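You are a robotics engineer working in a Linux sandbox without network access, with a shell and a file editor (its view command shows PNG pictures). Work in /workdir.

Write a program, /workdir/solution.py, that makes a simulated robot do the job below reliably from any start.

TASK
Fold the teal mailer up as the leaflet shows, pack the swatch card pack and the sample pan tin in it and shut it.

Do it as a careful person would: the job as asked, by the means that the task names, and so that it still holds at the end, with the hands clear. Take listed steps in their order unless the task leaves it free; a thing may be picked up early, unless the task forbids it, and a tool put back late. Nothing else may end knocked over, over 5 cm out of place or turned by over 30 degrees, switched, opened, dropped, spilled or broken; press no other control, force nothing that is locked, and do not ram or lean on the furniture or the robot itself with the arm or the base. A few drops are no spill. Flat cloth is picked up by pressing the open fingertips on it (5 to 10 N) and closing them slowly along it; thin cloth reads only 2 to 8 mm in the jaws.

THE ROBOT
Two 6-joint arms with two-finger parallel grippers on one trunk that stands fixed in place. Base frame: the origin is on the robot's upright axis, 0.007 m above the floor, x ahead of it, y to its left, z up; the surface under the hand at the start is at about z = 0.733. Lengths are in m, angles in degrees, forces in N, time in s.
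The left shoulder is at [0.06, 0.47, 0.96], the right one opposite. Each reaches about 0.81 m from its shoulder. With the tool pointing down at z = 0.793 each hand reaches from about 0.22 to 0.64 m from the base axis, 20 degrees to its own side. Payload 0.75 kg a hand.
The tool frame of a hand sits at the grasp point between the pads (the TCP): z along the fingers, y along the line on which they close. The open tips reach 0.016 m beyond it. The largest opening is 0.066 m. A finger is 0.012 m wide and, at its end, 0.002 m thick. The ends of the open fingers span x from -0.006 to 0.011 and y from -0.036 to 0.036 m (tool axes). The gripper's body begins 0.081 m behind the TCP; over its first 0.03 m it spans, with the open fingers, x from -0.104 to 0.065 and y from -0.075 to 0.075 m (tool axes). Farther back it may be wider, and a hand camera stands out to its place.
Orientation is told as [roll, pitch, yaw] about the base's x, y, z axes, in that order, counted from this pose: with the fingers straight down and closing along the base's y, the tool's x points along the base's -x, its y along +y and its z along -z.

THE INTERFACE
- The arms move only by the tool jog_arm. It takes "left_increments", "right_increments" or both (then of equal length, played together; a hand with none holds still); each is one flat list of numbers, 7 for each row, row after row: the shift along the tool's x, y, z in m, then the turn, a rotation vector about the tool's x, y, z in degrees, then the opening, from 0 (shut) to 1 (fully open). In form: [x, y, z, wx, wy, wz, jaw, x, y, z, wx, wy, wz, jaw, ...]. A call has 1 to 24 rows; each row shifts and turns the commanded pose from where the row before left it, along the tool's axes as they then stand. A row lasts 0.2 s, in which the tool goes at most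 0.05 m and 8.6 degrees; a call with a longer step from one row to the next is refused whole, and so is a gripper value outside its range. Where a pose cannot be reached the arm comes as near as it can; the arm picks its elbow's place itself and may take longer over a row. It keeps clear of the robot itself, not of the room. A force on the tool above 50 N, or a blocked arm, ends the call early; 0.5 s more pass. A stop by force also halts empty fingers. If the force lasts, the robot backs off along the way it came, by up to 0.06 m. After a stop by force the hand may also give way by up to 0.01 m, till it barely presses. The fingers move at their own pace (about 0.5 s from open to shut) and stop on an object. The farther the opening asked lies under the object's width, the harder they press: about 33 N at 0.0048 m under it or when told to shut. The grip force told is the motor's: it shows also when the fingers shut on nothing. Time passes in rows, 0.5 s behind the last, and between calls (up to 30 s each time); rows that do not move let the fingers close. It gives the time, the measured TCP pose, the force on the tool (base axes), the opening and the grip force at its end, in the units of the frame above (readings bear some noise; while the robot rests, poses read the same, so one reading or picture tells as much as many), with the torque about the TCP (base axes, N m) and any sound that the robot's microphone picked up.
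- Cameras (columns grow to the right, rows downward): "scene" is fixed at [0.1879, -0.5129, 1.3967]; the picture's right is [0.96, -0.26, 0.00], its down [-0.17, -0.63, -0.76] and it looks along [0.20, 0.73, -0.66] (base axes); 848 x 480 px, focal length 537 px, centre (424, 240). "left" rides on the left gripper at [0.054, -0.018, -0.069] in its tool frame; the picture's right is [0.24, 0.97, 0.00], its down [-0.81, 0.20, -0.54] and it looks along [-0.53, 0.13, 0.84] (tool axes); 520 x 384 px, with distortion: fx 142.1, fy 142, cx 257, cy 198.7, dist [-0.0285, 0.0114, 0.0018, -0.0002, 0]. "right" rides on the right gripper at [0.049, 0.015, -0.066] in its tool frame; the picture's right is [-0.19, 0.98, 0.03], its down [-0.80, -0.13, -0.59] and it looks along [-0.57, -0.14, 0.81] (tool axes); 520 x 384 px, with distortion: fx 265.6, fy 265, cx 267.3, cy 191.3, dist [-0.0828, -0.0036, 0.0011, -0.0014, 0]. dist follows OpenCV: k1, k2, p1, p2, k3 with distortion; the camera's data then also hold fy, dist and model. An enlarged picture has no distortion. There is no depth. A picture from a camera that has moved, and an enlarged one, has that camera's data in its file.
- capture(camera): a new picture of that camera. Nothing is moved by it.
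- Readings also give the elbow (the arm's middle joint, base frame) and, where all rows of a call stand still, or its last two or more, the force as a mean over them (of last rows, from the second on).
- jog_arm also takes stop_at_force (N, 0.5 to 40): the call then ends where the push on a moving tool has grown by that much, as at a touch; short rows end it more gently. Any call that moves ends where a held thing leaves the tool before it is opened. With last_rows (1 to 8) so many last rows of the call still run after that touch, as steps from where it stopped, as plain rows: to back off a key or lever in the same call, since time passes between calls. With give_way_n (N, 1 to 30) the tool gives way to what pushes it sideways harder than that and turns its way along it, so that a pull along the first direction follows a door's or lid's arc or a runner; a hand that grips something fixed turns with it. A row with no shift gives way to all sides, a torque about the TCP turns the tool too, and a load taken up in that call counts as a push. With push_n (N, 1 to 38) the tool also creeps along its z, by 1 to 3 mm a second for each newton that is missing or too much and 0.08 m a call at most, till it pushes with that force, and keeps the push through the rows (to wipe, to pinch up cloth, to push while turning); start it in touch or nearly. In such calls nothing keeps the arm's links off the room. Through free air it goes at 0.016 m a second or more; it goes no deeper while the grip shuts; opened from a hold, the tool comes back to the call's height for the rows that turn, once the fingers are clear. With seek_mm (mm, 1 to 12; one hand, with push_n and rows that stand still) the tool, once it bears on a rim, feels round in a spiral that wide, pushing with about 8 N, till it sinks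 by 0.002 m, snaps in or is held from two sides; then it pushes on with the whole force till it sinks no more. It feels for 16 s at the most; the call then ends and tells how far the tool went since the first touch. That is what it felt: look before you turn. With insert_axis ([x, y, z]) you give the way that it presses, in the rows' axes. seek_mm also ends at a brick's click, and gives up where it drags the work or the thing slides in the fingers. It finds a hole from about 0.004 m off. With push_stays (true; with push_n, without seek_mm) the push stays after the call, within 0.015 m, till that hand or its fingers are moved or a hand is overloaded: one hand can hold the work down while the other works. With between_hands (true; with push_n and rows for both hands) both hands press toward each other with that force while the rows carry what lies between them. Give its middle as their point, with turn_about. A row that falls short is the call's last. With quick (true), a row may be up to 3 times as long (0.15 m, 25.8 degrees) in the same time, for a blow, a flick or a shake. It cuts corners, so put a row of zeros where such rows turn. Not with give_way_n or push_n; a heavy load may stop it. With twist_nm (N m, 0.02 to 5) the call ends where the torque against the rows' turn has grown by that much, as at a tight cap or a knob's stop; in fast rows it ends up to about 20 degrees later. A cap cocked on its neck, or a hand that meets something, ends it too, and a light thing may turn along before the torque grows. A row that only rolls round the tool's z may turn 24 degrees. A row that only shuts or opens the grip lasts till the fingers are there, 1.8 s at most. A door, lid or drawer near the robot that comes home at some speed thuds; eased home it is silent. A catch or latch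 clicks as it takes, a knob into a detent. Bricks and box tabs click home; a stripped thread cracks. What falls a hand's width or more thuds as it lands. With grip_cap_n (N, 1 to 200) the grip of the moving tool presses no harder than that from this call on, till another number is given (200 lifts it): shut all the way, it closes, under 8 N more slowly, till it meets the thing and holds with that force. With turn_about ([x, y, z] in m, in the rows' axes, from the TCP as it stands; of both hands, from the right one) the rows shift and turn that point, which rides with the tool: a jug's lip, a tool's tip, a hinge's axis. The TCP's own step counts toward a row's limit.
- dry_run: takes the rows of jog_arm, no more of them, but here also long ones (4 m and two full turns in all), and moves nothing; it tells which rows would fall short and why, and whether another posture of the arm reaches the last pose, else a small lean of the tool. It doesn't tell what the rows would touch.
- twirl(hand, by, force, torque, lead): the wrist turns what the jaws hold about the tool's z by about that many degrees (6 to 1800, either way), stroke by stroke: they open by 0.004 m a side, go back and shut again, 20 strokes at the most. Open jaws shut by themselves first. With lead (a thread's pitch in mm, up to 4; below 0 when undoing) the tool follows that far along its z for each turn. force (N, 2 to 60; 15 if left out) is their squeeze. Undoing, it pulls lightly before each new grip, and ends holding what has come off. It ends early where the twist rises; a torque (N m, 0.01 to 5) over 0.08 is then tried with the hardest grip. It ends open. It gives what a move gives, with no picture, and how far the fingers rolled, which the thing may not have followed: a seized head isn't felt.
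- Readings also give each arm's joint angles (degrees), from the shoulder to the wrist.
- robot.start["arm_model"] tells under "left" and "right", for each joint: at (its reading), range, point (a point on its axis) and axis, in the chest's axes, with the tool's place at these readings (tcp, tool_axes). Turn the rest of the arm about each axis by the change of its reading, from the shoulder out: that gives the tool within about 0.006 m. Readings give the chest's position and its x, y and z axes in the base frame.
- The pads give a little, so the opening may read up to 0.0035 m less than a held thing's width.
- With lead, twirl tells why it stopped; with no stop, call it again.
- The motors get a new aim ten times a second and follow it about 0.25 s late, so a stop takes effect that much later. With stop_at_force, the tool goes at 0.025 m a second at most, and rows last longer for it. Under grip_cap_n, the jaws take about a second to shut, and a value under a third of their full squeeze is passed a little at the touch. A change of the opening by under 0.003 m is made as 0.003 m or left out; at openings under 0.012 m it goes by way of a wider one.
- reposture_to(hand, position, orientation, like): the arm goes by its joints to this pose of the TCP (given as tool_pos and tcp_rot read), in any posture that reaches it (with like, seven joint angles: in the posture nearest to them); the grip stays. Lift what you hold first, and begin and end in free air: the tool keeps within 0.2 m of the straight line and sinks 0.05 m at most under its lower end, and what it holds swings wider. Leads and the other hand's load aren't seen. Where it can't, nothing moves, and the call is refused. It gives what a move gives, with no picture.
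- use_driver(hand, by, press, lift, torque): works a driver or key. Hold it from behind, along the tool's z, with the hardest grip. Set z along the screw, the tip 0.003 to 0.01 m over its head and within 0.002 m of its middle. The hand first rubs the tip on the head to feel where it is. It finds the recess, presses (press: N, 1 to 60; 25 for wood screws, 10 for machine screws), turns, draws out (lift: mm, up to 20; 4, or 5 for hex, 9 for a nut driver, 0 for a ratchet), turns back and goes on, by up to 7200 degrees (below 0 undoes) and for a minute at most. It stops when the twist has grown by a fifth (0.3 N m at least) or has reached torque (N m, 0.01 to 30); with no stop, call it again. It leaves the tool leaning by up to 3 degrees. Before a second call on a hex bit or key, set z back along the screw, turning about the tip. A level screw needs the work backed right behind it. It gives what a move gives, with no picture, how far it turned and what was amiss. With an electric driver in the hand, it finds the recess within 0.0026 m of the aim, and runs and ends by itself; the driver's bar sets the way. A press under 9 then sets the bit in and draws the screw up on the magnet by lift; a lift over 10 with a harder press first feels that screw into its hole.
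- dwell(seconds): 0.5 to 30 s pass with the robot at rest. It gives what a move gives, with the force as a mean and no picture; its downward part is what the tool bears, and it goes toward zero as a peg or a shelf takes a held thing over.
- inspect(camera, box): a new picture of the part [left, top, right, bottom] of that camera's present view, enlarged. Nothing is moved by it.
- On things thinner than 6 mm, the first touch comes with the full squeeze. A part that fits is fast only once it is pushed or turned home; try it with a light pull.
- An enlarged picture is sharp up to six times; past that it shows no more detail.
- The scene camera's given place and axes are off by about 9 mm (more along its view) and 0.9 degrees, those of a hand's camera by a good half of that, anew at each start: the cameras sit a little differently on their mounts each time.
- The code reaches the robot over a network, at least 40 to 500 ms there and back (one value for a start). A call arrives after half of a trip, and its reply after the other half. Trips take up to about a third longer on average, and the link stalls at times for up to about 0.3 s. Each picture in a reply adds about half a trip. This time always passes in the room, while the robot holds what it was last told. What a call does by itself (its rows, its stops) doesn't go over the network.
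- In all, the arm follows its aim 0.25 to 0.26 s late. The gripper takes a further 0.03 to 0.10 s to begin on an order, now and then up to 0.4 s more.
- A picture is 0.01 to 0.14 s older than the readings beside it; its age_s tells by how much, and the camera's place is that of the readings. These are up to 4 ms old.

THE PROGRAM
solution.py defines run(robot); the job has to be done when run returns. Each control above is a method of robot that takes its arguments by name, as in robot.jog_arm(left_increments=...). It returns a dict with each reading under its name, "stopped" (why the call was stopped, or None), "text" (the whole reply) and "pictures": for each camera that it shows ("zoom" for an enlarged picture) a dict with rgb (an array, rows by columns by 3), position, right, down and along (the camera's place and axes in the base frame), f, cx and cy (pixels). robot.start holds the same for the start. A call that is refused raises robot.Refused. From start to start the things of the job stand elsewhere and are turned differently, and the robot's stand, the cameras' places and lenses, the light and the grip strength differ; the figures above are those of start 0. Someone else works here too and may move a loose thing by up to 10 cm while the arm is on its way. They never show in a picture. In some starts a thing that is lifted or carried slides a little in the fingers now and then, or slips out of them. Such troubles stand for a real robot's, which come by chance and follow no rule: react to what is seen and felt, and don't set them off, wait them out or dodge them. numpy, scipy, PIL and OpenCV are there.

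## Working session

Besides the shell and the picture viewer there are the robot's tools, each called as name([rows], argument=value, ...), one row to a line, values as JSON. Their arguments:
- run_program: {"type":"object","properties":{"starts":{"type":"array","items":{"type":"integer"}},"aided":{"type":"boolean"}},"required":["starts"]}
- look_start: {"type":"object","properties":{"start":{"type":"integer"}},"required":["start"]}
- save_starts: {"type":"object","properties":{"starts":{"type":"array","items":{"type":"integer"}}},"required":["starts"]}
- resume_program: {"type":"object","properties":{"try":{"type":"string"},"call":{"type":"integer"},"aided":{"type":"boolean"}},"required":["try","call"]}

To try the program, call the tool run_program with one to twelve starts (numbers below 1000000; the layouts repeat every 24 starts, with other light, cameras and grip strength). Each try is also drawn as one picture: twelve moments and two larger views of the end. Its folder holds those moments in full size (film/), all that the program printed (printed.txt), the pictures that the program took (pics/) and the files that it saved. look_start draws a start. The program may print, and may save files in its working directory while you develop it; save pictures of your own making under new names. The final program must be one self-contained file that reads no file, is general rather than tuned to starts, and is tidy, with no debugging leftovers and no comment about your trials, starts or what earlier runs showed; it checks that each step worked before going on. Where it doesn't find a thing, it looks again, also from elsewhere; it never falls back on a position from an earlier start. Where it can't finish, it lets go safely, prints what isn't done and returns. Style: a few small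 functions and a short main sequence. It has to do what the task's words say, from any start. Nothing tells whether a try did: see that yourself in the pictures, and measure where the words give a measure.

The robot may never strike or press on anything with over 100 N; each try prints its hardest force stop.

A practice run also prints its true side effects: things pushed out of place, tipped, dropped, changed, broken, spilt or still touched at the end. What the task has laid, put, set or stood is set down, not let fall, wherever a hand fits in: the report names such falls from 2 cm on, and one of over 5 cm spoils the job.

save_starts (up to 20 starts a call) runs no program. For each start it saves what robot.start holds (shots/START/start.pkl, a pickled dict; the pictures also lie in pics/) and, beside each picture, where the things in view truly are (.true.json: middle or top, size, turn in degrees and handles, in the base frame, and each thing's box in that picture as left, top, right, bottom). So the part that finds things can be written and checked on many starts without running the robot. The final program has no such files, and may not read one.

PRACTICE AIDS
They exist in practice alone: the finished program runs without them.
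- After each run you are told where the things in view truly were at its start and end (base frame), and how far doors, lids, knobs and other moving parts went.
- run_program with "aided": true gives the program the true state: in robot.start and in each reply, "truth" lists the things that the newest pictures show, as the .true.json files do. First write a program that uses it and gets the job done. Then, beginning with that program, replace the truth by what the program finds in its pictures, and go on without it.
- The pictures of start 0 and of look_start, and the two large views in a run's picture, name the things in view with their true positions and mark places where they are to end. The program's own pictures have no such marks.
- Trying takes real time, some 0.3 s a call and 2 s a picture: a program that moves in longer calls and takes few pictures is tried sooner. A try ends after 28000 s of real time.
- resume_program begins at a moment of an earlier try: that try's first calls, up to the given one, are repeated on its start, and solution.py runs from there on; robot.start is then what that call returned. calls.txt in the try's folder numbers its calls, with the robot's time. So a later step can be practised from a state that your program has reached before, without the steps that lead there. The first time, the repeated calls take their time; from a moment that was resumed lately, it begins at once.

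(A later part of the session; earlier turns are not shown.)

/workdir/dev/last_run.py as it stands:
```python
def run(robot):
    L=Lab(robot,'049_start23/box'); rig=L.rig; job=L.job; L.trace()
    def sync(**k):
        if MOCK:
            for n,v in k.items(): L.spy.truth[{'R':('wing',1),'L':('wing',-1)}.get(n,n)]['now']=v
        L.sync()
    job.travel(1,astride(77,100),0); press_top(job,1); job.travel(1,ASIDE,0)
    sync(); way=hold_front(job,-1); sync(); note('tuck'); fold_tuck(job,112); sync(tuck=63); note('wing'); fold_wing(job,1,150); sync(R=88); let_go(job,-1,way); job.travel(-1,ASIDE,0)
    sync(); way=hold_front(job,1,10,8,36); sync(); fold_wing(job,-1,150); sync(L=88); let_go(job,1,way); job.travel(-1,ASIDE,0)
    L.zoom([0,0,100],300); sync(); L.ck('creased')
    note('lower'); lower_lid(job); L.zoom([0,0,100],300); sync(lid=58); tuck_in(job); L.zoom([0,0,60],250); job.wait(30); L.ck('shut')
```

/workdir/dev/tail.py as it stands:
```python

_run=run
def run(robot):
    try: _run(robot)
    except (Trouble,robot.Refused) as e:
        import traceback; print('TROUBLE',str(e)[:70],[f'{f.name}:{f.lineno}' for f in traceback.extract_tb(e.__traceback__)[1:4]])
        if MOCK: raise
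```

View /workdir/view/m.png

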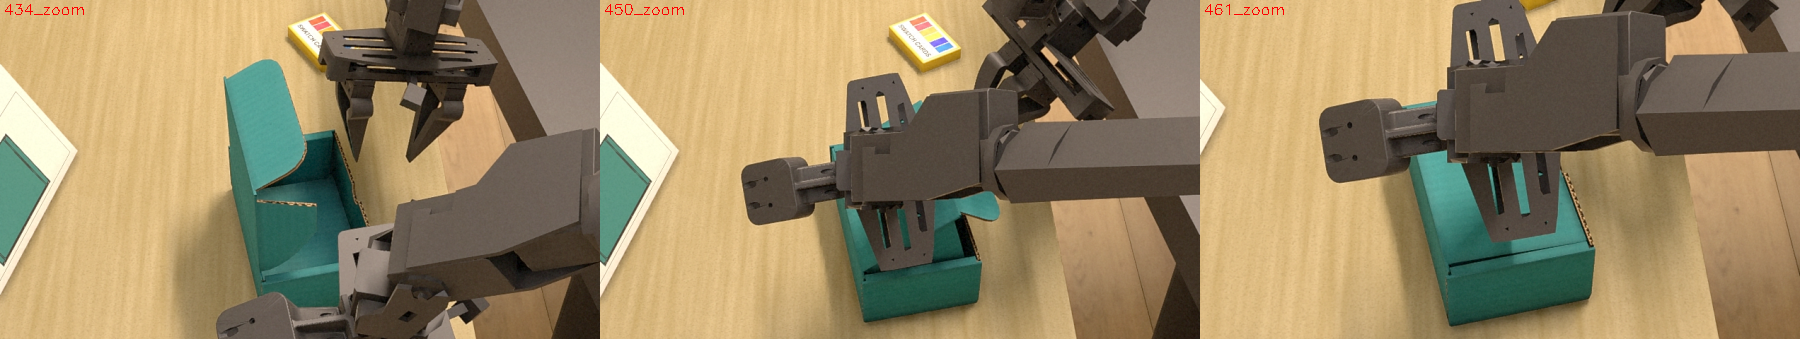

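```bash
cd /workdir && ls src dev && wc -l src/*.py dev/*.py && cat mk.sh
```

```text
dev:
a1.py
a2.py
a3.py
a4.py
audit.py
cal1.py
cal2.py
coll.py
devtools.py
env.py
geom0.py
last_run.py
lib0.py
mont.py
poses.json
rect.py
smoke.py
t1.py
t2.py
t3.py
t4.py
t5.py
t6.py
t7.py
tail.py

src:
a_geom.py
b_model.py
c_vision.py
d_robot.py
e_moves.py
f_walls.py
g_sides.py
h_lid.py
  102 src/a_geom.py
   75 src/b_model.py
  121 src/c_vision.py
  229 src/d_robot.py
   97 src/e_moves.py
   50 src/f_walls.py
  109 src/g_sides.py
   68 src/h_lid.py
   11 dev/a1.py
   22 dev/a2.py
   14 dev/a3.py
    7 dev/a4.py
   17 dev/audit.py
   70 dev/cal1.py
   26 dev/cal2.py
   52 dev/coll.py
   91 dev/devtools.py
    4 dev/env.py
   29 dev/geom0.py
   11 dev/last_run.py
  114 dev/lib0.py
    9 dev/mont.py
   30 dev/rect.py
   37 dev/smoke.py
    6 dev/t1.py
   14 dev/t2.py
   14 dev/t3.py
   29 dev/t4.py
   23 dev/t5.py
   20 dev/t6.py
    7 dev/t7.py
    7 dev/tail.py
 1515 total
#!/bin/bash
# usage: mk.sh <<EOF (run function) EOF ; mk.sh - reuses the last one
cd /workdir; [ "$1" = "-" ] || cat > dev/last_run.py
cat src/[a-y]_*.py dev/devtools.py dev/last_run.py dev/tail.py > solution.py; python3 -m py_compile solution.py && { [ -n "$NOSMOKE" ] || python3 dev/smoke.py; }
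```

```bash
cd /workdir && cat src/a_geom.py src/b_model.py src/c_vision.py
```

```text
import re

import cv2
import numpy as np
from scipy.optimize import least_squares
from scipy.spatial.transform import Rotation

# ---------------------------------------------------------------- geometry (mm and degrees throughout)

X, Y, Z = np.eye(3)
DOWN = np.diag([-1.0, 1.0, -1.0])
inv, norm = np.linalg.inv, np.linalg.norm


def unit(v):
    return np.asarray(v, float) / max(norm(v), 1e-12)


def cos(deg):
    return np.cos(np.radians(deg))


def sin(deg):
    return np.sin(np.radians(deg))


def atan2(y, x):
    return np.degrees(np.arctan2(y, x))


def wrap(deg, period=360):
    return (deg + period / 2) % period - period / 2


def rot(vector):
    """Rotation matrix of a rotation vector."""
    return cv2.Rodrigues(np.radians(np.asarray(vector, float)))[0]


def rotvec(R):
    return np.degrees(Rotation.from_matrix(R).as_rotvec())


def pose(p=(0, 0, 0), R=None):
    T = np.eye(4)
    T[:3, 3] = p
    if R is not None:
        T[:3, :3] = R
    return T


def nudge(six):
    """Pose of a shift and a rotation vector."""
    return pose(six[:3], rot(six[3:6]))


def carry(T, points):
    return np.asarray(points, float) @ T[:3, :3].T + T[:3, 3]


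def blend(A, B, s):
    return pose(A[:3, 3] + s * (B[:3, 3] - A[:3, 3]), A[:3, :3] @ rot(s * rotvec(A[:3, :3].T @ B[:3, :3])))


# ---------------------------------------------------------------- the arms' kinematics

UPPER_ARM, FOREARM, WRIST_TO_TCP = np.array([59.55, 0, 300]), 300.0, 199.7
FLANGE = np.array([[0, 0, 1.0], [0, 1, 0], [-1, 0, 0]])


def shoulder(side):
    """side is +1 for the right arm and -1 for the left one."""
    return np.array([60.0, -470.0 * side, 960.0])


def forward(side, q):
    R = rot(side * q[0] * Z) @ rot(q[1] * Y)
    elbow = shoulder(side) + R @ UPPER_ARM
    R = R @ rot((q[2] - 90) * Y)
    wrist = elbow + R[:, 0] * FOREARM
    R = R @ rot(side * q[3] * X) @ rot(q[4] * Y) @ rot(side * q[5] * X)
    return pose(wrist + R[:, 0] * WRIST_TO_TCP, R @ FLANGE)


def inverse(side, T):
    d = T[:3, 3] - T[:3, 2] * WRIST_TO_TCP - shoulder(side)
    upper = norm(UPPER_ARM)
    span = min(norm(d), upper + FOREARM - 1e-3)
    at_shoulder, at_wrist = (np.degrees(np.arccos((a * a + span * span - b * b) / (2 * a * span)))
                             for a, b in ((upper, FOREARM), (FOREARM, upper)))
    heading, rise = atan2(d[1], d[0]), atan2(d[2], norm(d[:2]))
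    lean, dip = 90 - rise - at_shoulder - atan2(UPPER_ARM[0], UPPER_ARM[2]), at_wrist - rise
    R = (rot(heading * Z) @ rot(dip * Y)).T @ T[:3, :3] @ FLANGE.T
    return np.array([side * heading, lean, dip + 90 - lean, side * atan2(R[1, 0], -R[2, 0]),
                     atan2(norm(R[1:, 0]), R[0, 0]), side * atan2(R[0, 1], R[0, 2])])


def read_pose(reply, name):
    R = Rotation.from_euler("xyz", reply[name + "_tcp_rot"], degrees=True).as_matrix()
    return pose(1000 * np.array(reply[name + "_tool_pos"]), R @ DOWN)


# ---------------------------------------------------------------- the mailer: x to its right, y to its lid, z up

CARD = 3.0


def build_panels():
    """name -> (parent, a point of the crease, the way out from it, outline), all on the flat blank."""
    def both(half):
        return half + [(-x, y) for x, y in half[::-1]]

    ear = [(80, 54.8), (124, 54.8), (127, 58), (127, 92), (102, 106.5), (80, 107.8)]
    wing = [(72, 113), (80, 114), (90, 118.5), (100, 127), (110, 138.5), (120.5, 153.5), (120.5, 185.5), (72, 202.7)]
    tuck = [(67.3, 209.3), (67.3, 242), (65.8, 249.7), (61.4, 256.1), (55, 260.5), (47.3, 262)]
    panels = {
        "base": (None, (0, 0), (0, 0), both([(83.3, -51.5), (83.3, 51.5)])),
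        "front": ("base", (0, -51.5), (0, -1), both([(4, -99), (9, -103), (11, -109.3), (80, -109.3), (80, -51.5)])),
        "back": ("base", (0, 51.5), (0, 1), both([(80, 51.5), (80, 109.4)])),
        "lid": ("back", (0, 109.4), (0, 1), both([(72, 109.4), (72, 209.3)])),
        "tuck": ("lid", (0, 209.3), (0, 1), both(tuck)),
    }
    for s in (1, -1):
        for name, parent, x, outline in (
                ("front ear", "front", 80, [(x, -y) for x, y in ear[::-1]]),
                ("back ear", "back", 80, ear),
                ("wing", "lid", 72, wing),
                ("outer", "base", 83.3, [(83.3, -52.8), (141.3, -52.8), (141.3, 52.8), (83.3, 52.8)]),
                ("top", ("outer", s), 141.3, [(141.3, -48.7), (148.1, -48.5), (148.1, 48.5), (141.3, 48.7)]),
                ("inner", ("top", s), 148.1, [(148.1, -48.5), (203, -45.7), (203, 45.7), (148.1, 48.5)])):
            panels[name, s] = (parent, (s * x, 0), (s, 0), [(s * u, v) for u, v in outline[::s]])
    return {name: (parent, np.array([*at, CARD / 2]), np.array([*out, 0.0]), np.array(outline, float))
            for name, (parent, at, out, outline) in panels.items()}


PANELS = build_panels()


def panel_poses(angles):
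    """Where each panel of the flat blank is carried to in the mailer's frame, for these crease angles."""
    poses = {}
    for name, (parent, at, out, _) in PANELS.items():
        R = rot(angles.get(name, 0) * np.array([out[1], -out[0], 0]))
        poses[name] = poses[parent] @ pose(at - R @ at, R) if parent else np.eye(4)
    return poses


def inside(outline, points):
    x, y = points[..., :1], points[..., 1:2]
    (x0, y0), (x1, y1) = outline.T, np.roll(outline, -1, 0).T
    return (((y0 > y) != (y1 > y)) & (x < x0 + (y - y0) * (x1 - x0) / (y1 - y0 + 1e-12))).sum(-1) % 2 == 1


def on_blank(points):
    return np.any([inside(outline, points) for *_, outline in PANELS.values()], 0)


def rim_samples(outline, pitch):
    """Points along an anticlockwise outline, with their outward normals."""
    points, normals = [], []
    for a, b in zip(outline, np.roll(outline, -1, 0)):
        count = int(norm(b - a) / pitch)
        for k in range(count):
            points.append([*(a + (b - a) * (k + 0.5) / count), 0])
            normals.append(unit([b[1] - a[1], a[0] - b[0], 0]))
    return np.array(points), np.array(normals)


def blank_rim():
    points, normals = map(np.vstack, zip(*(rim_samples(outline, 5) for *_, outline in PANELS.values())))
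    free = ~on_blank(points + 6 * normals) & ~((abs(points[:, 0]) > 200) & (abs(points[:, 1]) < 14))
    return points[free] + CARD * Z, normals[free]


RIM, RIM_NORMALS = blank_rim()


# ---------------------------------------------------------------- pictures

class View:
    """A picture with its lens model and the camera's pose."""

    def __init__(self, picture):
        self.lens = picture
        u, _, v = np.linalg.svd(np.c_[picture["right"], picture["down"], picture["along"]])
        self.told = self.pose = pose(1000 * np.array(picture["position"]), u @ v)
        self.rgb = cv2.GaussianBlur(picture["rgb"].astype(np.float32), (0, 0), 0.8)
        red, cyan = self.rgb[..., 0], self.rgb[..., 1:].mean(2)
        self.teal = (cyan - red) / (cyan + 15) > 0.2
        self.dark = (self.rgb.max(2) < 70) & ~self.teal
        self.size = np.array(self.teal.shape[::-1])

    def pixels(self, local):
        """Pixels of points in the camera's frame, and which of them are in the picture."""
        xy = local[:, :2] / np.maximum(local[:, 2:], 1)
        seen = local[:, 2] > 10
        if "dist" in self.lens:
            k1, k2, p1, p2, _ = self.lens["dist"]
            x, y = np.clip(xy, -3, 3).T
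            r2 = x * x + y * y
            seen &= (r2 < 4) & (1 + 3 * k1 * r2 + 5 * k2 * r2 ** 2 > 0.35)
            gain = 1 + k1 * r2 + k2 * r2 ** 2
            xy = np.c_[x * gain + 2 * p1 * x * y + p2 * (r2 + 2 * x * x),
                       y * gain + 2 * p2 * x * y + p1 * (r2 + 2 * y * y)]
        uv = xy * [self.lens["f"], self.lens.get("fy", self.lens["f"])] + [self.lens["cx"] - 0.5, self.lens["cy"] - 0.5]
        return uv, seen & (uv > 3).all(1) & (uv < self.size - 4).all(1)

    def project(self, points):
        return self.pixels(carry(inv(self.pose), points))

    def sample(self, image, uv, seen):
        """The image's values at these pixels, and zero where they aren't seen."""
        u, v = np.where(seen[:, None], uv + 0.5, 0).astype(int).T
        return (image[v, u].T * seen).T

    def evidence(self):
        """+1 on teal card, -1 on anything else, 0 where the robot may be in the way."""
        return np.where(self.teal, 1.0, np.where(self.dark, 0.0, -1.0))

    def profiles(self, local, tangents, normals, reach):
        """Colours across model edges (camera frame): pixels, image normals, offsets, colours, which are seen."""
        uv, seen = self.pixels(local)
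        along = self.pixels(local + tangents)[0] - uv
        across = np.c_[along[:, 1], -along[:, 0]] / (norm(along, axis=1, keepdims=True) + 1e-9)
        across *= np.sign(((self.pixels(local + normals)[0] - uv) * across).sum(1))[:, None]
        offsets = np.arange(-reach, reach + 0.1, 0.5)
        grid = np.clip(uv[:, None] + across[:, None] * offsets[:, None], -10, 2000).astype(np.float32)
        colours = cv2.remap(self.rgb, grid[..., 0], grid[..., 1], cv2.INTER_LINEAR, borderMode=cv2.BORDER_REPLICATE)
        return uv, across, offsets, colours, seen


def plane_grid(xs, ys, z):
    x, y = np.meshgrid(xs, ys, indexing="ij")
    return np.stack([x, y, np.full(x.shape, z)], -1).astype(float)


def search_blank(views, table):
    """Rough pose of the flat blank and how well it matches (0 to 1), by sliding its shape over the table."""
    cell = 8
    grid = plane_grid(np.arange(-150, 1000, cell), np.arange(-850, 850, cell), table)
    votes = sum(v.sample(v.evidence(), *v.project(grid.reshape(-1, 3))) for v in views)
    votes = np.clip(votes, -1, 1).reshape(grid.shape[:2]).astype(np.float32)
    patch = plane_grid(*[np.arange(-36, 37) * cell] * 2, 0)
    shape = on_blank(patch).astype(np.float32)
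    shape = (2 * shape - cv2.dilate(shape, np.ones((5, 5))))
    best = (-1, None)
    for yaw in range(0, 360, 3):
        turned = cv2.warpAffine(shape, cv2.getRotationMatrix2D((36, 36), yaw, 1), shape.shape)
        _, score, _, (j, i) = cv2.minMaxLoc(cv2.matchTemplate(votes, turned, cv2.TM_CCORR))
        if score > best[0]:
            best = score, pose(grid[i + 36, j + 36], rot(yaw * Z))
    return best[1], best[0] / abs(shape).sum()


def match_rim(view, blank, reach):
    """Finds the flat blank's rim (blank: its pose in the camera's frame) within reach pixels of where it should be."""
    turn = blank[:3, :3].T
    uv, across, offsets, colours, found = view.profiles(
        carry(blank, RIM), np.cross(Z, RIM_NORMALS) @ turn, RIM_NORMALS @ turn, reach + 5)
    around = (cv2.dilate(view.teal.astype(np.uint8), np.ones((21, 21))) > 0) & ~view.teal & ~view.dark
    teal, table = np.median(view.rgb[view.teal][::7], 0), unit(np.median(view.rgb[around][::3], 0))
    axis = teal - table * (teal @ table)
    level = colours @ axis / (axis @ teal)
    drop = level[:, :-2] - level[:, 2:]
    rows, k = np.arange(len(RIM)), 8 + drop[:, 8:-8].argmax(1)
    window = np.arange(-5, 6)
    weight = np.maximum(drop[rows[:, None], k[:, None] + window] - 0.3 * drop[rows, k][:, None], 0)
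    shift = offsets[k + 1] + 0.5 * (weight @ window) / (weight.sum(1) + 1e-9)
    found &= (level[rows, k - 7] > 0.4) & (level[rows, k + 9] < 0.25) & (colours[rows, k + 9].max(1) > 80)
    return found, (uv + across * shift[:, None])[found], across[found]


def fit_blank(view, blank, slack):
    """Pose of the flat blank in the camera's frame with its covariance, from a guess up to slack degrees off."""
    if view.teal.sum() < 1500:
        return None
    guess = inv(view.pose) @ blank
    probes = carry(guess, np.vstack([RIM[::2] + d * RIM_NORMALS[::2] for d in (-18, -6, 6, 18)]))
    expected, evidence = np.where(on_blank(carry(inv(guess), probes)), 1, -1), view.evidence()

    def agreement(turn):
        uv, seen = view.pixels(probes @ turn.T)
        return (view.sample(evidence, uv, seen) * expected - 0.5 * seen).sum()

    steps = np.arange(-slack, slack + 0.1, max(1.0, slack / 7))
    fit = pose(R=max((rot([a, b, 0]) for a in steps for b in steps), key=agreement)) @ guess
    for reach in (12, 8, 4, 2):
        found, uv, across = match_rim(view, fit, reach)
        if found.sum() < 70:
            return None
        result = least_squares(lambda v: ((view.pixels(carry(nudge(v) @ fit, RIM[found]))[0] - uv) * across).sum(1),
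                               np.zeros(6), loss="cauchy", f_scale=reach / 4, max_nfev=12)
        fit = nudge(result.x) @ fit
    if np.median(abs(result.fun)) > 0.45:
        return None
    return fit, inv(result.jac.T @ result.jac + 1e-6 * np.eye(6))
```

```bash
cd /workdir && cat src/d_robot.py src/e_moves.py
```

```text
# ---------------------------------------------------------------- moving the arms

OPEN = 66.0
ERROR_SPREAD = np.array([1.5, 1, 1, 3, 2, 3, 2, 2, 2, 0.4, 0.4, 0.4, 5, 5, 5, 1, 1, 1])


def lead(q, way):
    """How far the soft joints must be commanded beyond q against their weight and friction."""
    fore = FOREARM * sin(q[1] + q[2]) + 70 * sin(q[1] + q[2] + q[4])
    reach = fore + UPPER_ARM[0] * cos(q[1]) + UPPER_ARM[2] * sin(q[1])
    friction = np.array([0.15, 0.57 + 0.00124 * reach, 0.47, 0.14, 0.23, 0.14])
    return friction * way - [0, 0.0027 * reach - 0.62, 0.0008 * fore, 0, 0.2, 0]


class Trouble(Exception):
    """A step can't be done."""


class Arm:
    """One arm: what it was told, where it should be, and how its readings differ from the truth."""

    def __init__(self, name, side, start):
        self.name, self.side = name, side
        self.error = np.zeros(18)  # joint offsets, the foot's pose, the camera's pose
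        self.way = np.zeros(6)  # which way each joint last turned
        self.bias = np.zeros(6)
        self.jaw = 1000 * start[name + "_gripper_width"]
        self.read(start)
        self.aim = self.reading
        self.command = pose(self.reading[:3, 3] + 3.5 * Z, DOWN)  # the arm has sagged from its first command

    def read(self, reply):
        self.reading = read_pose(reply, self.name)
        self.force = np.array(reply.get(self.name + "_mean force", reply[self.name + "_force"]))
        self.width = 1000 * reply[self.name + "_gripper_width"]

    def foot(self, error):
        return pose(shoulder(self.side)) @ nudge(error[6:12]) @ pose(-shoulder(self.side))

    def true_pose(self, reading, error):
        return self.foot(error) @ forward(self.side, inverse(self.side, reading) + error[:6])

    def camera_pose(self, view, error):
        return self.true_pose(view.reading, error) @ inv(view.reading) @ view.told @ nudge(error[12:])

    def now(self):
        return self.true_pose(self.reading, self.error)

    def joints(self, T):
        return inverse(self.side, inv(self.foot(self.error)) @ T) - self.error[:6]

    def row(self, T, jaw):
        """The row that takes the tool to the true pose T, leading each joint by its friction."""
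        q = self.joints(T)
        self.way = np.clip(self.way + (q - self.joints(self.aim)) / 0.1, -1, 1)
        self.bias = self.bias * np.exp(-max(norm((T - self.aim)[:3, 3]) - 3, 0) / 40)
        command = forward(self.side, q + lead(q, self.way) + self.bias)
        step = inv(self.command) @ command
        self.command, self.aim, self.jaw = command, T, jaw
        return [float(v) for v in (*step[:3, 3] / 1000, *rotvec(step[:3, :3]), np.clip(jaw / OPEN, 0, 1))]

    def restart(self):
        self.command, self.aim, self.way, self.bias = self.reading, self.now(), np.zeros(6), np.zeros(6)


class Rig:
    """Both arms and the cameras."""

    def __init__(self, robot):
        self.robot = robot
        self.arms = {1: Arm("right", 1, robot.start), -1: Arm("left", -1, robot.start)}
        self.scene_error = np.zeros(6)
        self.carrying = False

    def play(self, paths, **options):
        """Runs side -> [(pose, jaw), ...], one entry a row."""
        count, first = max(map(len, paths.values())), 0
        while first < count:
            rows = {self.arms[s].name + "_increments":
                    [v for k in range(first, min(count, first + 24)) for v in self.arms[s].row(*path[min(k, len(path) - 1)])]
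                    for s, path in paths.items()}
            self.reply = self.robot.jog_arm(**rows, **options)
            for arm in self.arms.values():
                arm.read(self.reply)
            stop = self.reply["stopped"] or "out of reach" in self.reply["text"] and "a pose was out of reach"
            if stop:
                paths = {s: paths.get(s, [(arm.aim, arm.jaw)]) for s, arm in self.arms.items()}
                for arm in self.arms.values():
                    arm.restart()
                if self.carrying or "left the tool" not in stop:
                    raise Trouble(stop)
            first += int(re.search(r"row (\d+)", stop)[1]) if stop else 24

    def move(self, goals, jaws=None, step=18.0, turn=5.0, **options):
        """Takes hands through side -> pose or list of poses, in step with each other."""
        jaws = jaws or {}
        goals = {**{s: self.arms[s].aim for s in jaws}, **goals}
        routes = {s: [self.arms[s].aim, *np.reshape(g, (-1, 4, 4))] for s, g in goals.items()}
        paths = {s: [] for s in routes}
        for k in range(1, max(map(len, routes.values()))):
            legs = {s: (r[min(k - 1, len(r) - 1)], r[min(k, len(r) - 1)]) for s, r in routes.items()}
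            count = 1 + int(max(max(norm((B - A)[:3, 3]) / step, norm(rotvec(A[:3, :3].T @ B[:3, :3])) / turn)
                                for A, B in legs.values()))
            for s, (A, B) in legs.items():
                paths[s] += [(blend(A, B, (i + 1) / count), jaws.get(s, self.arms[s].jaw)) for i in range(count)]
        return self.play(paths, **options)

    def travel(self, side, via, goal, jaw):
        """Takes a hand through free air by its joints, so that it can turn far without meeting their ends.

        It does most of its rolling at the pose via."""
        arm = self.arms[side]
        first, middle, last = (arm.joints(T) for T in (arm.aim, via, goal))
        rolls = [np.clip(q[5] + (q[3] - middle[3]) * cos((q[4] + middle[4]) / 2), -165, 165) for q in (first, last)]
        stops = [first, np.r_[middle[:5], rolls[0]], np.r_[middle[:5], rolls[1]], last]
        steps = np.vstack([np.linspace(a, b, 2 + int(abs(b - a).max() / 4))[1:] for a, b in zip(stops, stops[1:])])
        return self.move({side: [arm.true_pose(forward(side, q), arm.error) for q in steps]}, {side: jaw}, turn=6.5)

    def settle(self, side, goal, within=1.3):
        """Goes to a pose in free air, and comes at it anew while the soft joints fall short of it."""
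        arm = self.arms[side]
        self.move({side: [goal] * 2})
        for gain in (1, 0.7, 0.5, 0.5):
            if norm((arm.now() - goal)[:3, 3]) < within:
                break
            arm.bias = arm.bias + gain * (arm.joints(goal) - arm.joints(arm.now()))
            short = arm.true_pose(forward(side, arm.joints(goal) - np.copysign(0.25, arm.way)), arm.error)
            self.move({side: [short, short, blend(short, goal, 0.5), goal, goal]})

    def touch(self, side, goal, depth=0.0):
        """Lowers the hand to goal and on till it sinks no more; leaves it aimed depth mm under that touch."""
        arm = self.arms[side]
        self.move({side: goal}, step=4)
        for _ in range(8):
            before = arm.now()[2, 3]
            self.move({side: pose(-2 * Z) @ arm.aim})
            if before - arm.now()[2, 3] < 0.4 and (arm.now() - arm.aim)[2, 3] > 3 and arm.force[2] > 6:
                break
        else:
            raise Trouble("the hand met nothing where it should have touched down")
        touched = arm.now()
        self.move({side: pose((touched[2, 3] - depth - arm.aim[2, 3]) * Z) @ arm.aim})
        return touched

    def look(self, side):
        arm = self.arms[side]
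        view = View(self.robot.capture(camera=arm.name)["pictures"][arm.name])
        view.side, view.reading = side, arm.reading
        view.pose = arm.camera_pose(view, arm.error)
        return view

    def look_from_scene(self, point, size):
        """An enlarged picture of the scene camera that shows size mm around a point."""
        lens, point = self.scene.lens, np.array([point], float)
        half = 0.5 * size * lens["f"] / carry(inv(self.scene.pose), point)[0, 2] * self.scene.size / self.scene.size[1]
        half = np.minimum(half, self.scene.size / 2)
        middle = np.clip(self.scene.project(point)[0][0], half, self.scene.size - half)
        box = [int(v) for v in (*(middle - half), *(middle + half))]
        view = View(self.robot.inspect(camera="scene", box=box)["pictures"]["zoom"])
        view.side, view.pose = 0, view.told @ nudge(self.scene_error)
        return view

    def calibrate(self, sightings, blank):
        """Fits the errors of arms and cameras to [(view, pose of the blank in it, covariance)]; gives the blank's pose."""
        floor = np.diag([0.4, 0.4, 0.4, 0.1, 0.1, 0.1]) ** 2
        weights = [np.linalg.cholesky(inv(cov + floor * abs(view.side))).T for view, _, cov in sightings]
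        spread = np.r_[100, 100, 15, 20, 9, 9, 15, 0.9, 0.9, 0.9, ERROR_SPREAD, ERROR_SPREAD]

        def unpack(v):
            return blank @ nudge([*v[:3], 0, 0, v[3]]), v[4:10], {1: v[10:28], -1: v[28:]}

        def misfit(v):
            placed, scene_error, errors = unpack(v)
            parts = [v / spread]
            for (view, seen, _), weight in zip(sightings, weights):
                s = view.side
                camera = self.arms[s].camera_pose(view, errors[s]) if s else view.told @ nudge(scene_error)
                off = seen @ inv(placed) @ camera
                parts.append(weight @ np.r_[off[:3, 3], rotvec(off[:3, :3])])
            return np.concatenate(parts)

        first = np.r_[np.zeros(4), self.scene_error, self.arms[1].error, self.arms[-1].error]
        result = least_squares(misfit, first, x_scale=spread, loss="soft_l1", f_scale=3, max_nfev=15)
        placed, self.scene_error, errors = unpack(result.x)
        self.scene.pose = self.scene.told @ nudge(self.scene_error)
        for s, arm in self.arms.items():
            q = arm.joints(arm.aim)
            arm.error = errors[s]
            arm.aim = arm.true_pose(forward(s, q), arm.error)
        return placed


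def tool(z, y):
    """Orientation with the fingers along z, closing along y as nearly as may be."""
    x = unit(np.cross(y, z))
    return np.c_[x, np.cross(unit(z), x), unit(z)]


def parked(side):
    return pose([300, -400 * side, 1010], DOWN)


def survey(rig):
    """Finds the flat blank and calibrates both arms on it."""
    views = {name: View(picture) for name, picture in rig.robot.start["pictures"].items()}
    rig.scene = views["scene"]
    blank, _ = search_blank(views.values(), 742)
    sightings = []
    for s in (1, -1):
        rig.move({-s: parked(-s)})
        middle = carry(blank, [0, 40, 0])
        spot = np.array([np.clip(middle[0], 340, 420), -s * max(-s * middle[1], -30), middle[2]])
        for dx, dy, height, roll, pitch, yaw in ((0, 60, 190, 0, 0, 0), (30, 40, 120, 40, 0, 0), (0, 0, 100, 15, -25, 40),
                                                 (-30, 0, 90, 35, 0, 90), (40, 80, 110, -10, 15, 130), (50, 20, 100, 10, 20, 50)):
            R = rot(s * roll * X) @ rot(pitch * Y) @ rot(s * yaw * Z) @ DOWN
            rig.move({s: [pose(spot + [dx, -s * dy, 0] - height * R[:, 2], R)] * 3})
            view = rig.look(s)
            fit = fit_blank(view, blank, 10)
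            if fit:
                sightings.append((view, *fit))
        rig.move({s: parked(s)})
        blank = rig.calibrate(sightings, blank)
    view = rig.look_from_scene(carry(blank, [0, 60, 0]), 450)
    fit = fit_blank(view, blank, 3)
    if fit:
        sightings.append((view, *fit))
    return rig.calibrate(sightings, blank)


# ---------------------------------------------------------------- hand poses at the mailer

MIRROR = np.diag([-1.0, 1, 1, 1])


def lean(tilt, azimuth=0, roll=0):
    """A right hand that leans from upright toward an azimuth of the mailer; at roll 0 it closes along its lean."""
    return rot(azimuth * Z) @ rot(tilt * Y) @ rot(roll * Z) @ tool(-Z, -X)


def tip(point, R, finger=0.0):
    """Tool pose that puts the fingertip which lies at this y of the tool on a point."""
    return pose(point, R) @ pose([-2.6, -finger, -16])


def sweep(first, last, step=8):
    return np.linspace(first, last, 2 + int(abs(last - first) / step))


ASIDE = tip([240, -10, 110], lean(10))


class Job:
    """The robot and what is known of the mailer. Poses are given for the right hand and mirrored for the left."""

    def __init__(self, rig, frame):
        self.rig, self.frame = rig, frame
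        self.angles = {name: 0.0 for name in PANELS}

    def world(self, s, poses):
        poses = np.reshape(poses, (-1, 4, 4))
        return self.frame @ (poses if s > 0 else MIRROR @ poses @ np.diag([1, -1, 1, 1]))

    def local(self, s, T):
        T = inv(self.frame) @ T
        return T if s > 0 else MIRROR @ T @ np.diag([1, -1, 1, 1])

    def go(self, s, poses, jaw=None, **options):
        return self.rig.move({s: self.world(s, poses)}, None if jaw is None else {s: jaw}, **options)

    def follow(self, s, keys, step):
        """Goes through (pose, jaw) pairs, opening or closing the jaws along the way."""
        arm = self.rig.arms[s]
        route, path = [(arm.aim, arm.jaw)] + [(self.world(s, T)[0], jaw) for T, jaw in keys], []
        for (A, a), (B, b) in zip(route, route[1:]):
            count = 1 + int(max(norm((B - A)[:3, 3]), abs(b - a), 1.5 * norm(rotvec(A[:3, :3].T @ B[:3, :3]))) / step)
            path += [(blend(A, B, u), a + u * (b - a)) for u in np.arange(1, count + 1) / count]
        self.rig.play({s: path})

    def travel(self, s, T, jaw):
        """Goes to a pose in free air, round by the hand's own side."""
        step = inv(self.hand(s)) @ T
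        if norm(step[:3, 3]) < 60 and norm(rotvec(step[:3, :3])) < 20:
            return self.go(s, T, jaw)
        self.rig.travel(s, *self.world(s, [ASIDE, T]), jaw)

    def settle(self, s, T):
        self.rig.settle(s, self.world(s, T)[0])

    def hand(self, s):
        return self.local(s, self.rig.arms[s].now())

    def shift(self, s, *offsets, **options):
        """Moves the hand through offsets from where it is aimed."""
        here = self.local(s, self.rig.arms[s].aim)
        return self.go(s, [pose(offset) @ here for offset in offsets], **options)

    def grip(self, s, jaw, **options):
        self.rig.move({s: [self.rig.arms[s].aim] * 3}, {s: jaw}, **options)
        return self.rig.arms[s].width

    def press(self, s, T, depth, jaw=0, above=50):
        """Comes down on a pose and presses depth mm beyond the touch. Gives how far above the pose it touched."""
        self.travel(s, pose(above * Z) @ T, jaw)
        self.settle(s, pose(7 * Z) @ T)
        return (self.local(s, self.rig.touch(s, self.world(s, T)[0], depth)) - T)[2, 3]

    def wait(self, seconds):
        self.rig.robot.dwell(seconds=seconds)


def lift_edge(job, s, crease, length, angle=45):
    """Presses a fingertip against the cut edge of a flat side flap and carries the edge up round its crease."""
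    def at(turn, radius, dz=0.0):
        return tip(np.array([*crease, CARD / 2 + dz]) + radius * (cos(turn) * X + sin(turn) * Z), lean(15), -OPEN / 2)

    for attempt in range(5):
        floor = job.press(s, at(0, length + 3 + attempt % 3), 2, OPEN)
        job.go(s, at(0, length - 9, floor - 2), step=2)
        job.go(s, at(0, length - 9, floor + 3), step=0.3)
        job.go(s, [at(turn, length - 8) for turn in sweep(10, angle)], step=3)
        if norm((job.hand(s) - at(0, 0))[[0, 2], 3]) > length - 3:
            job.wait(10)
            return job.go(s, at(angle - 10, length + 15), step=4)
    raise Trouble("a flap won't come up off the table")
```

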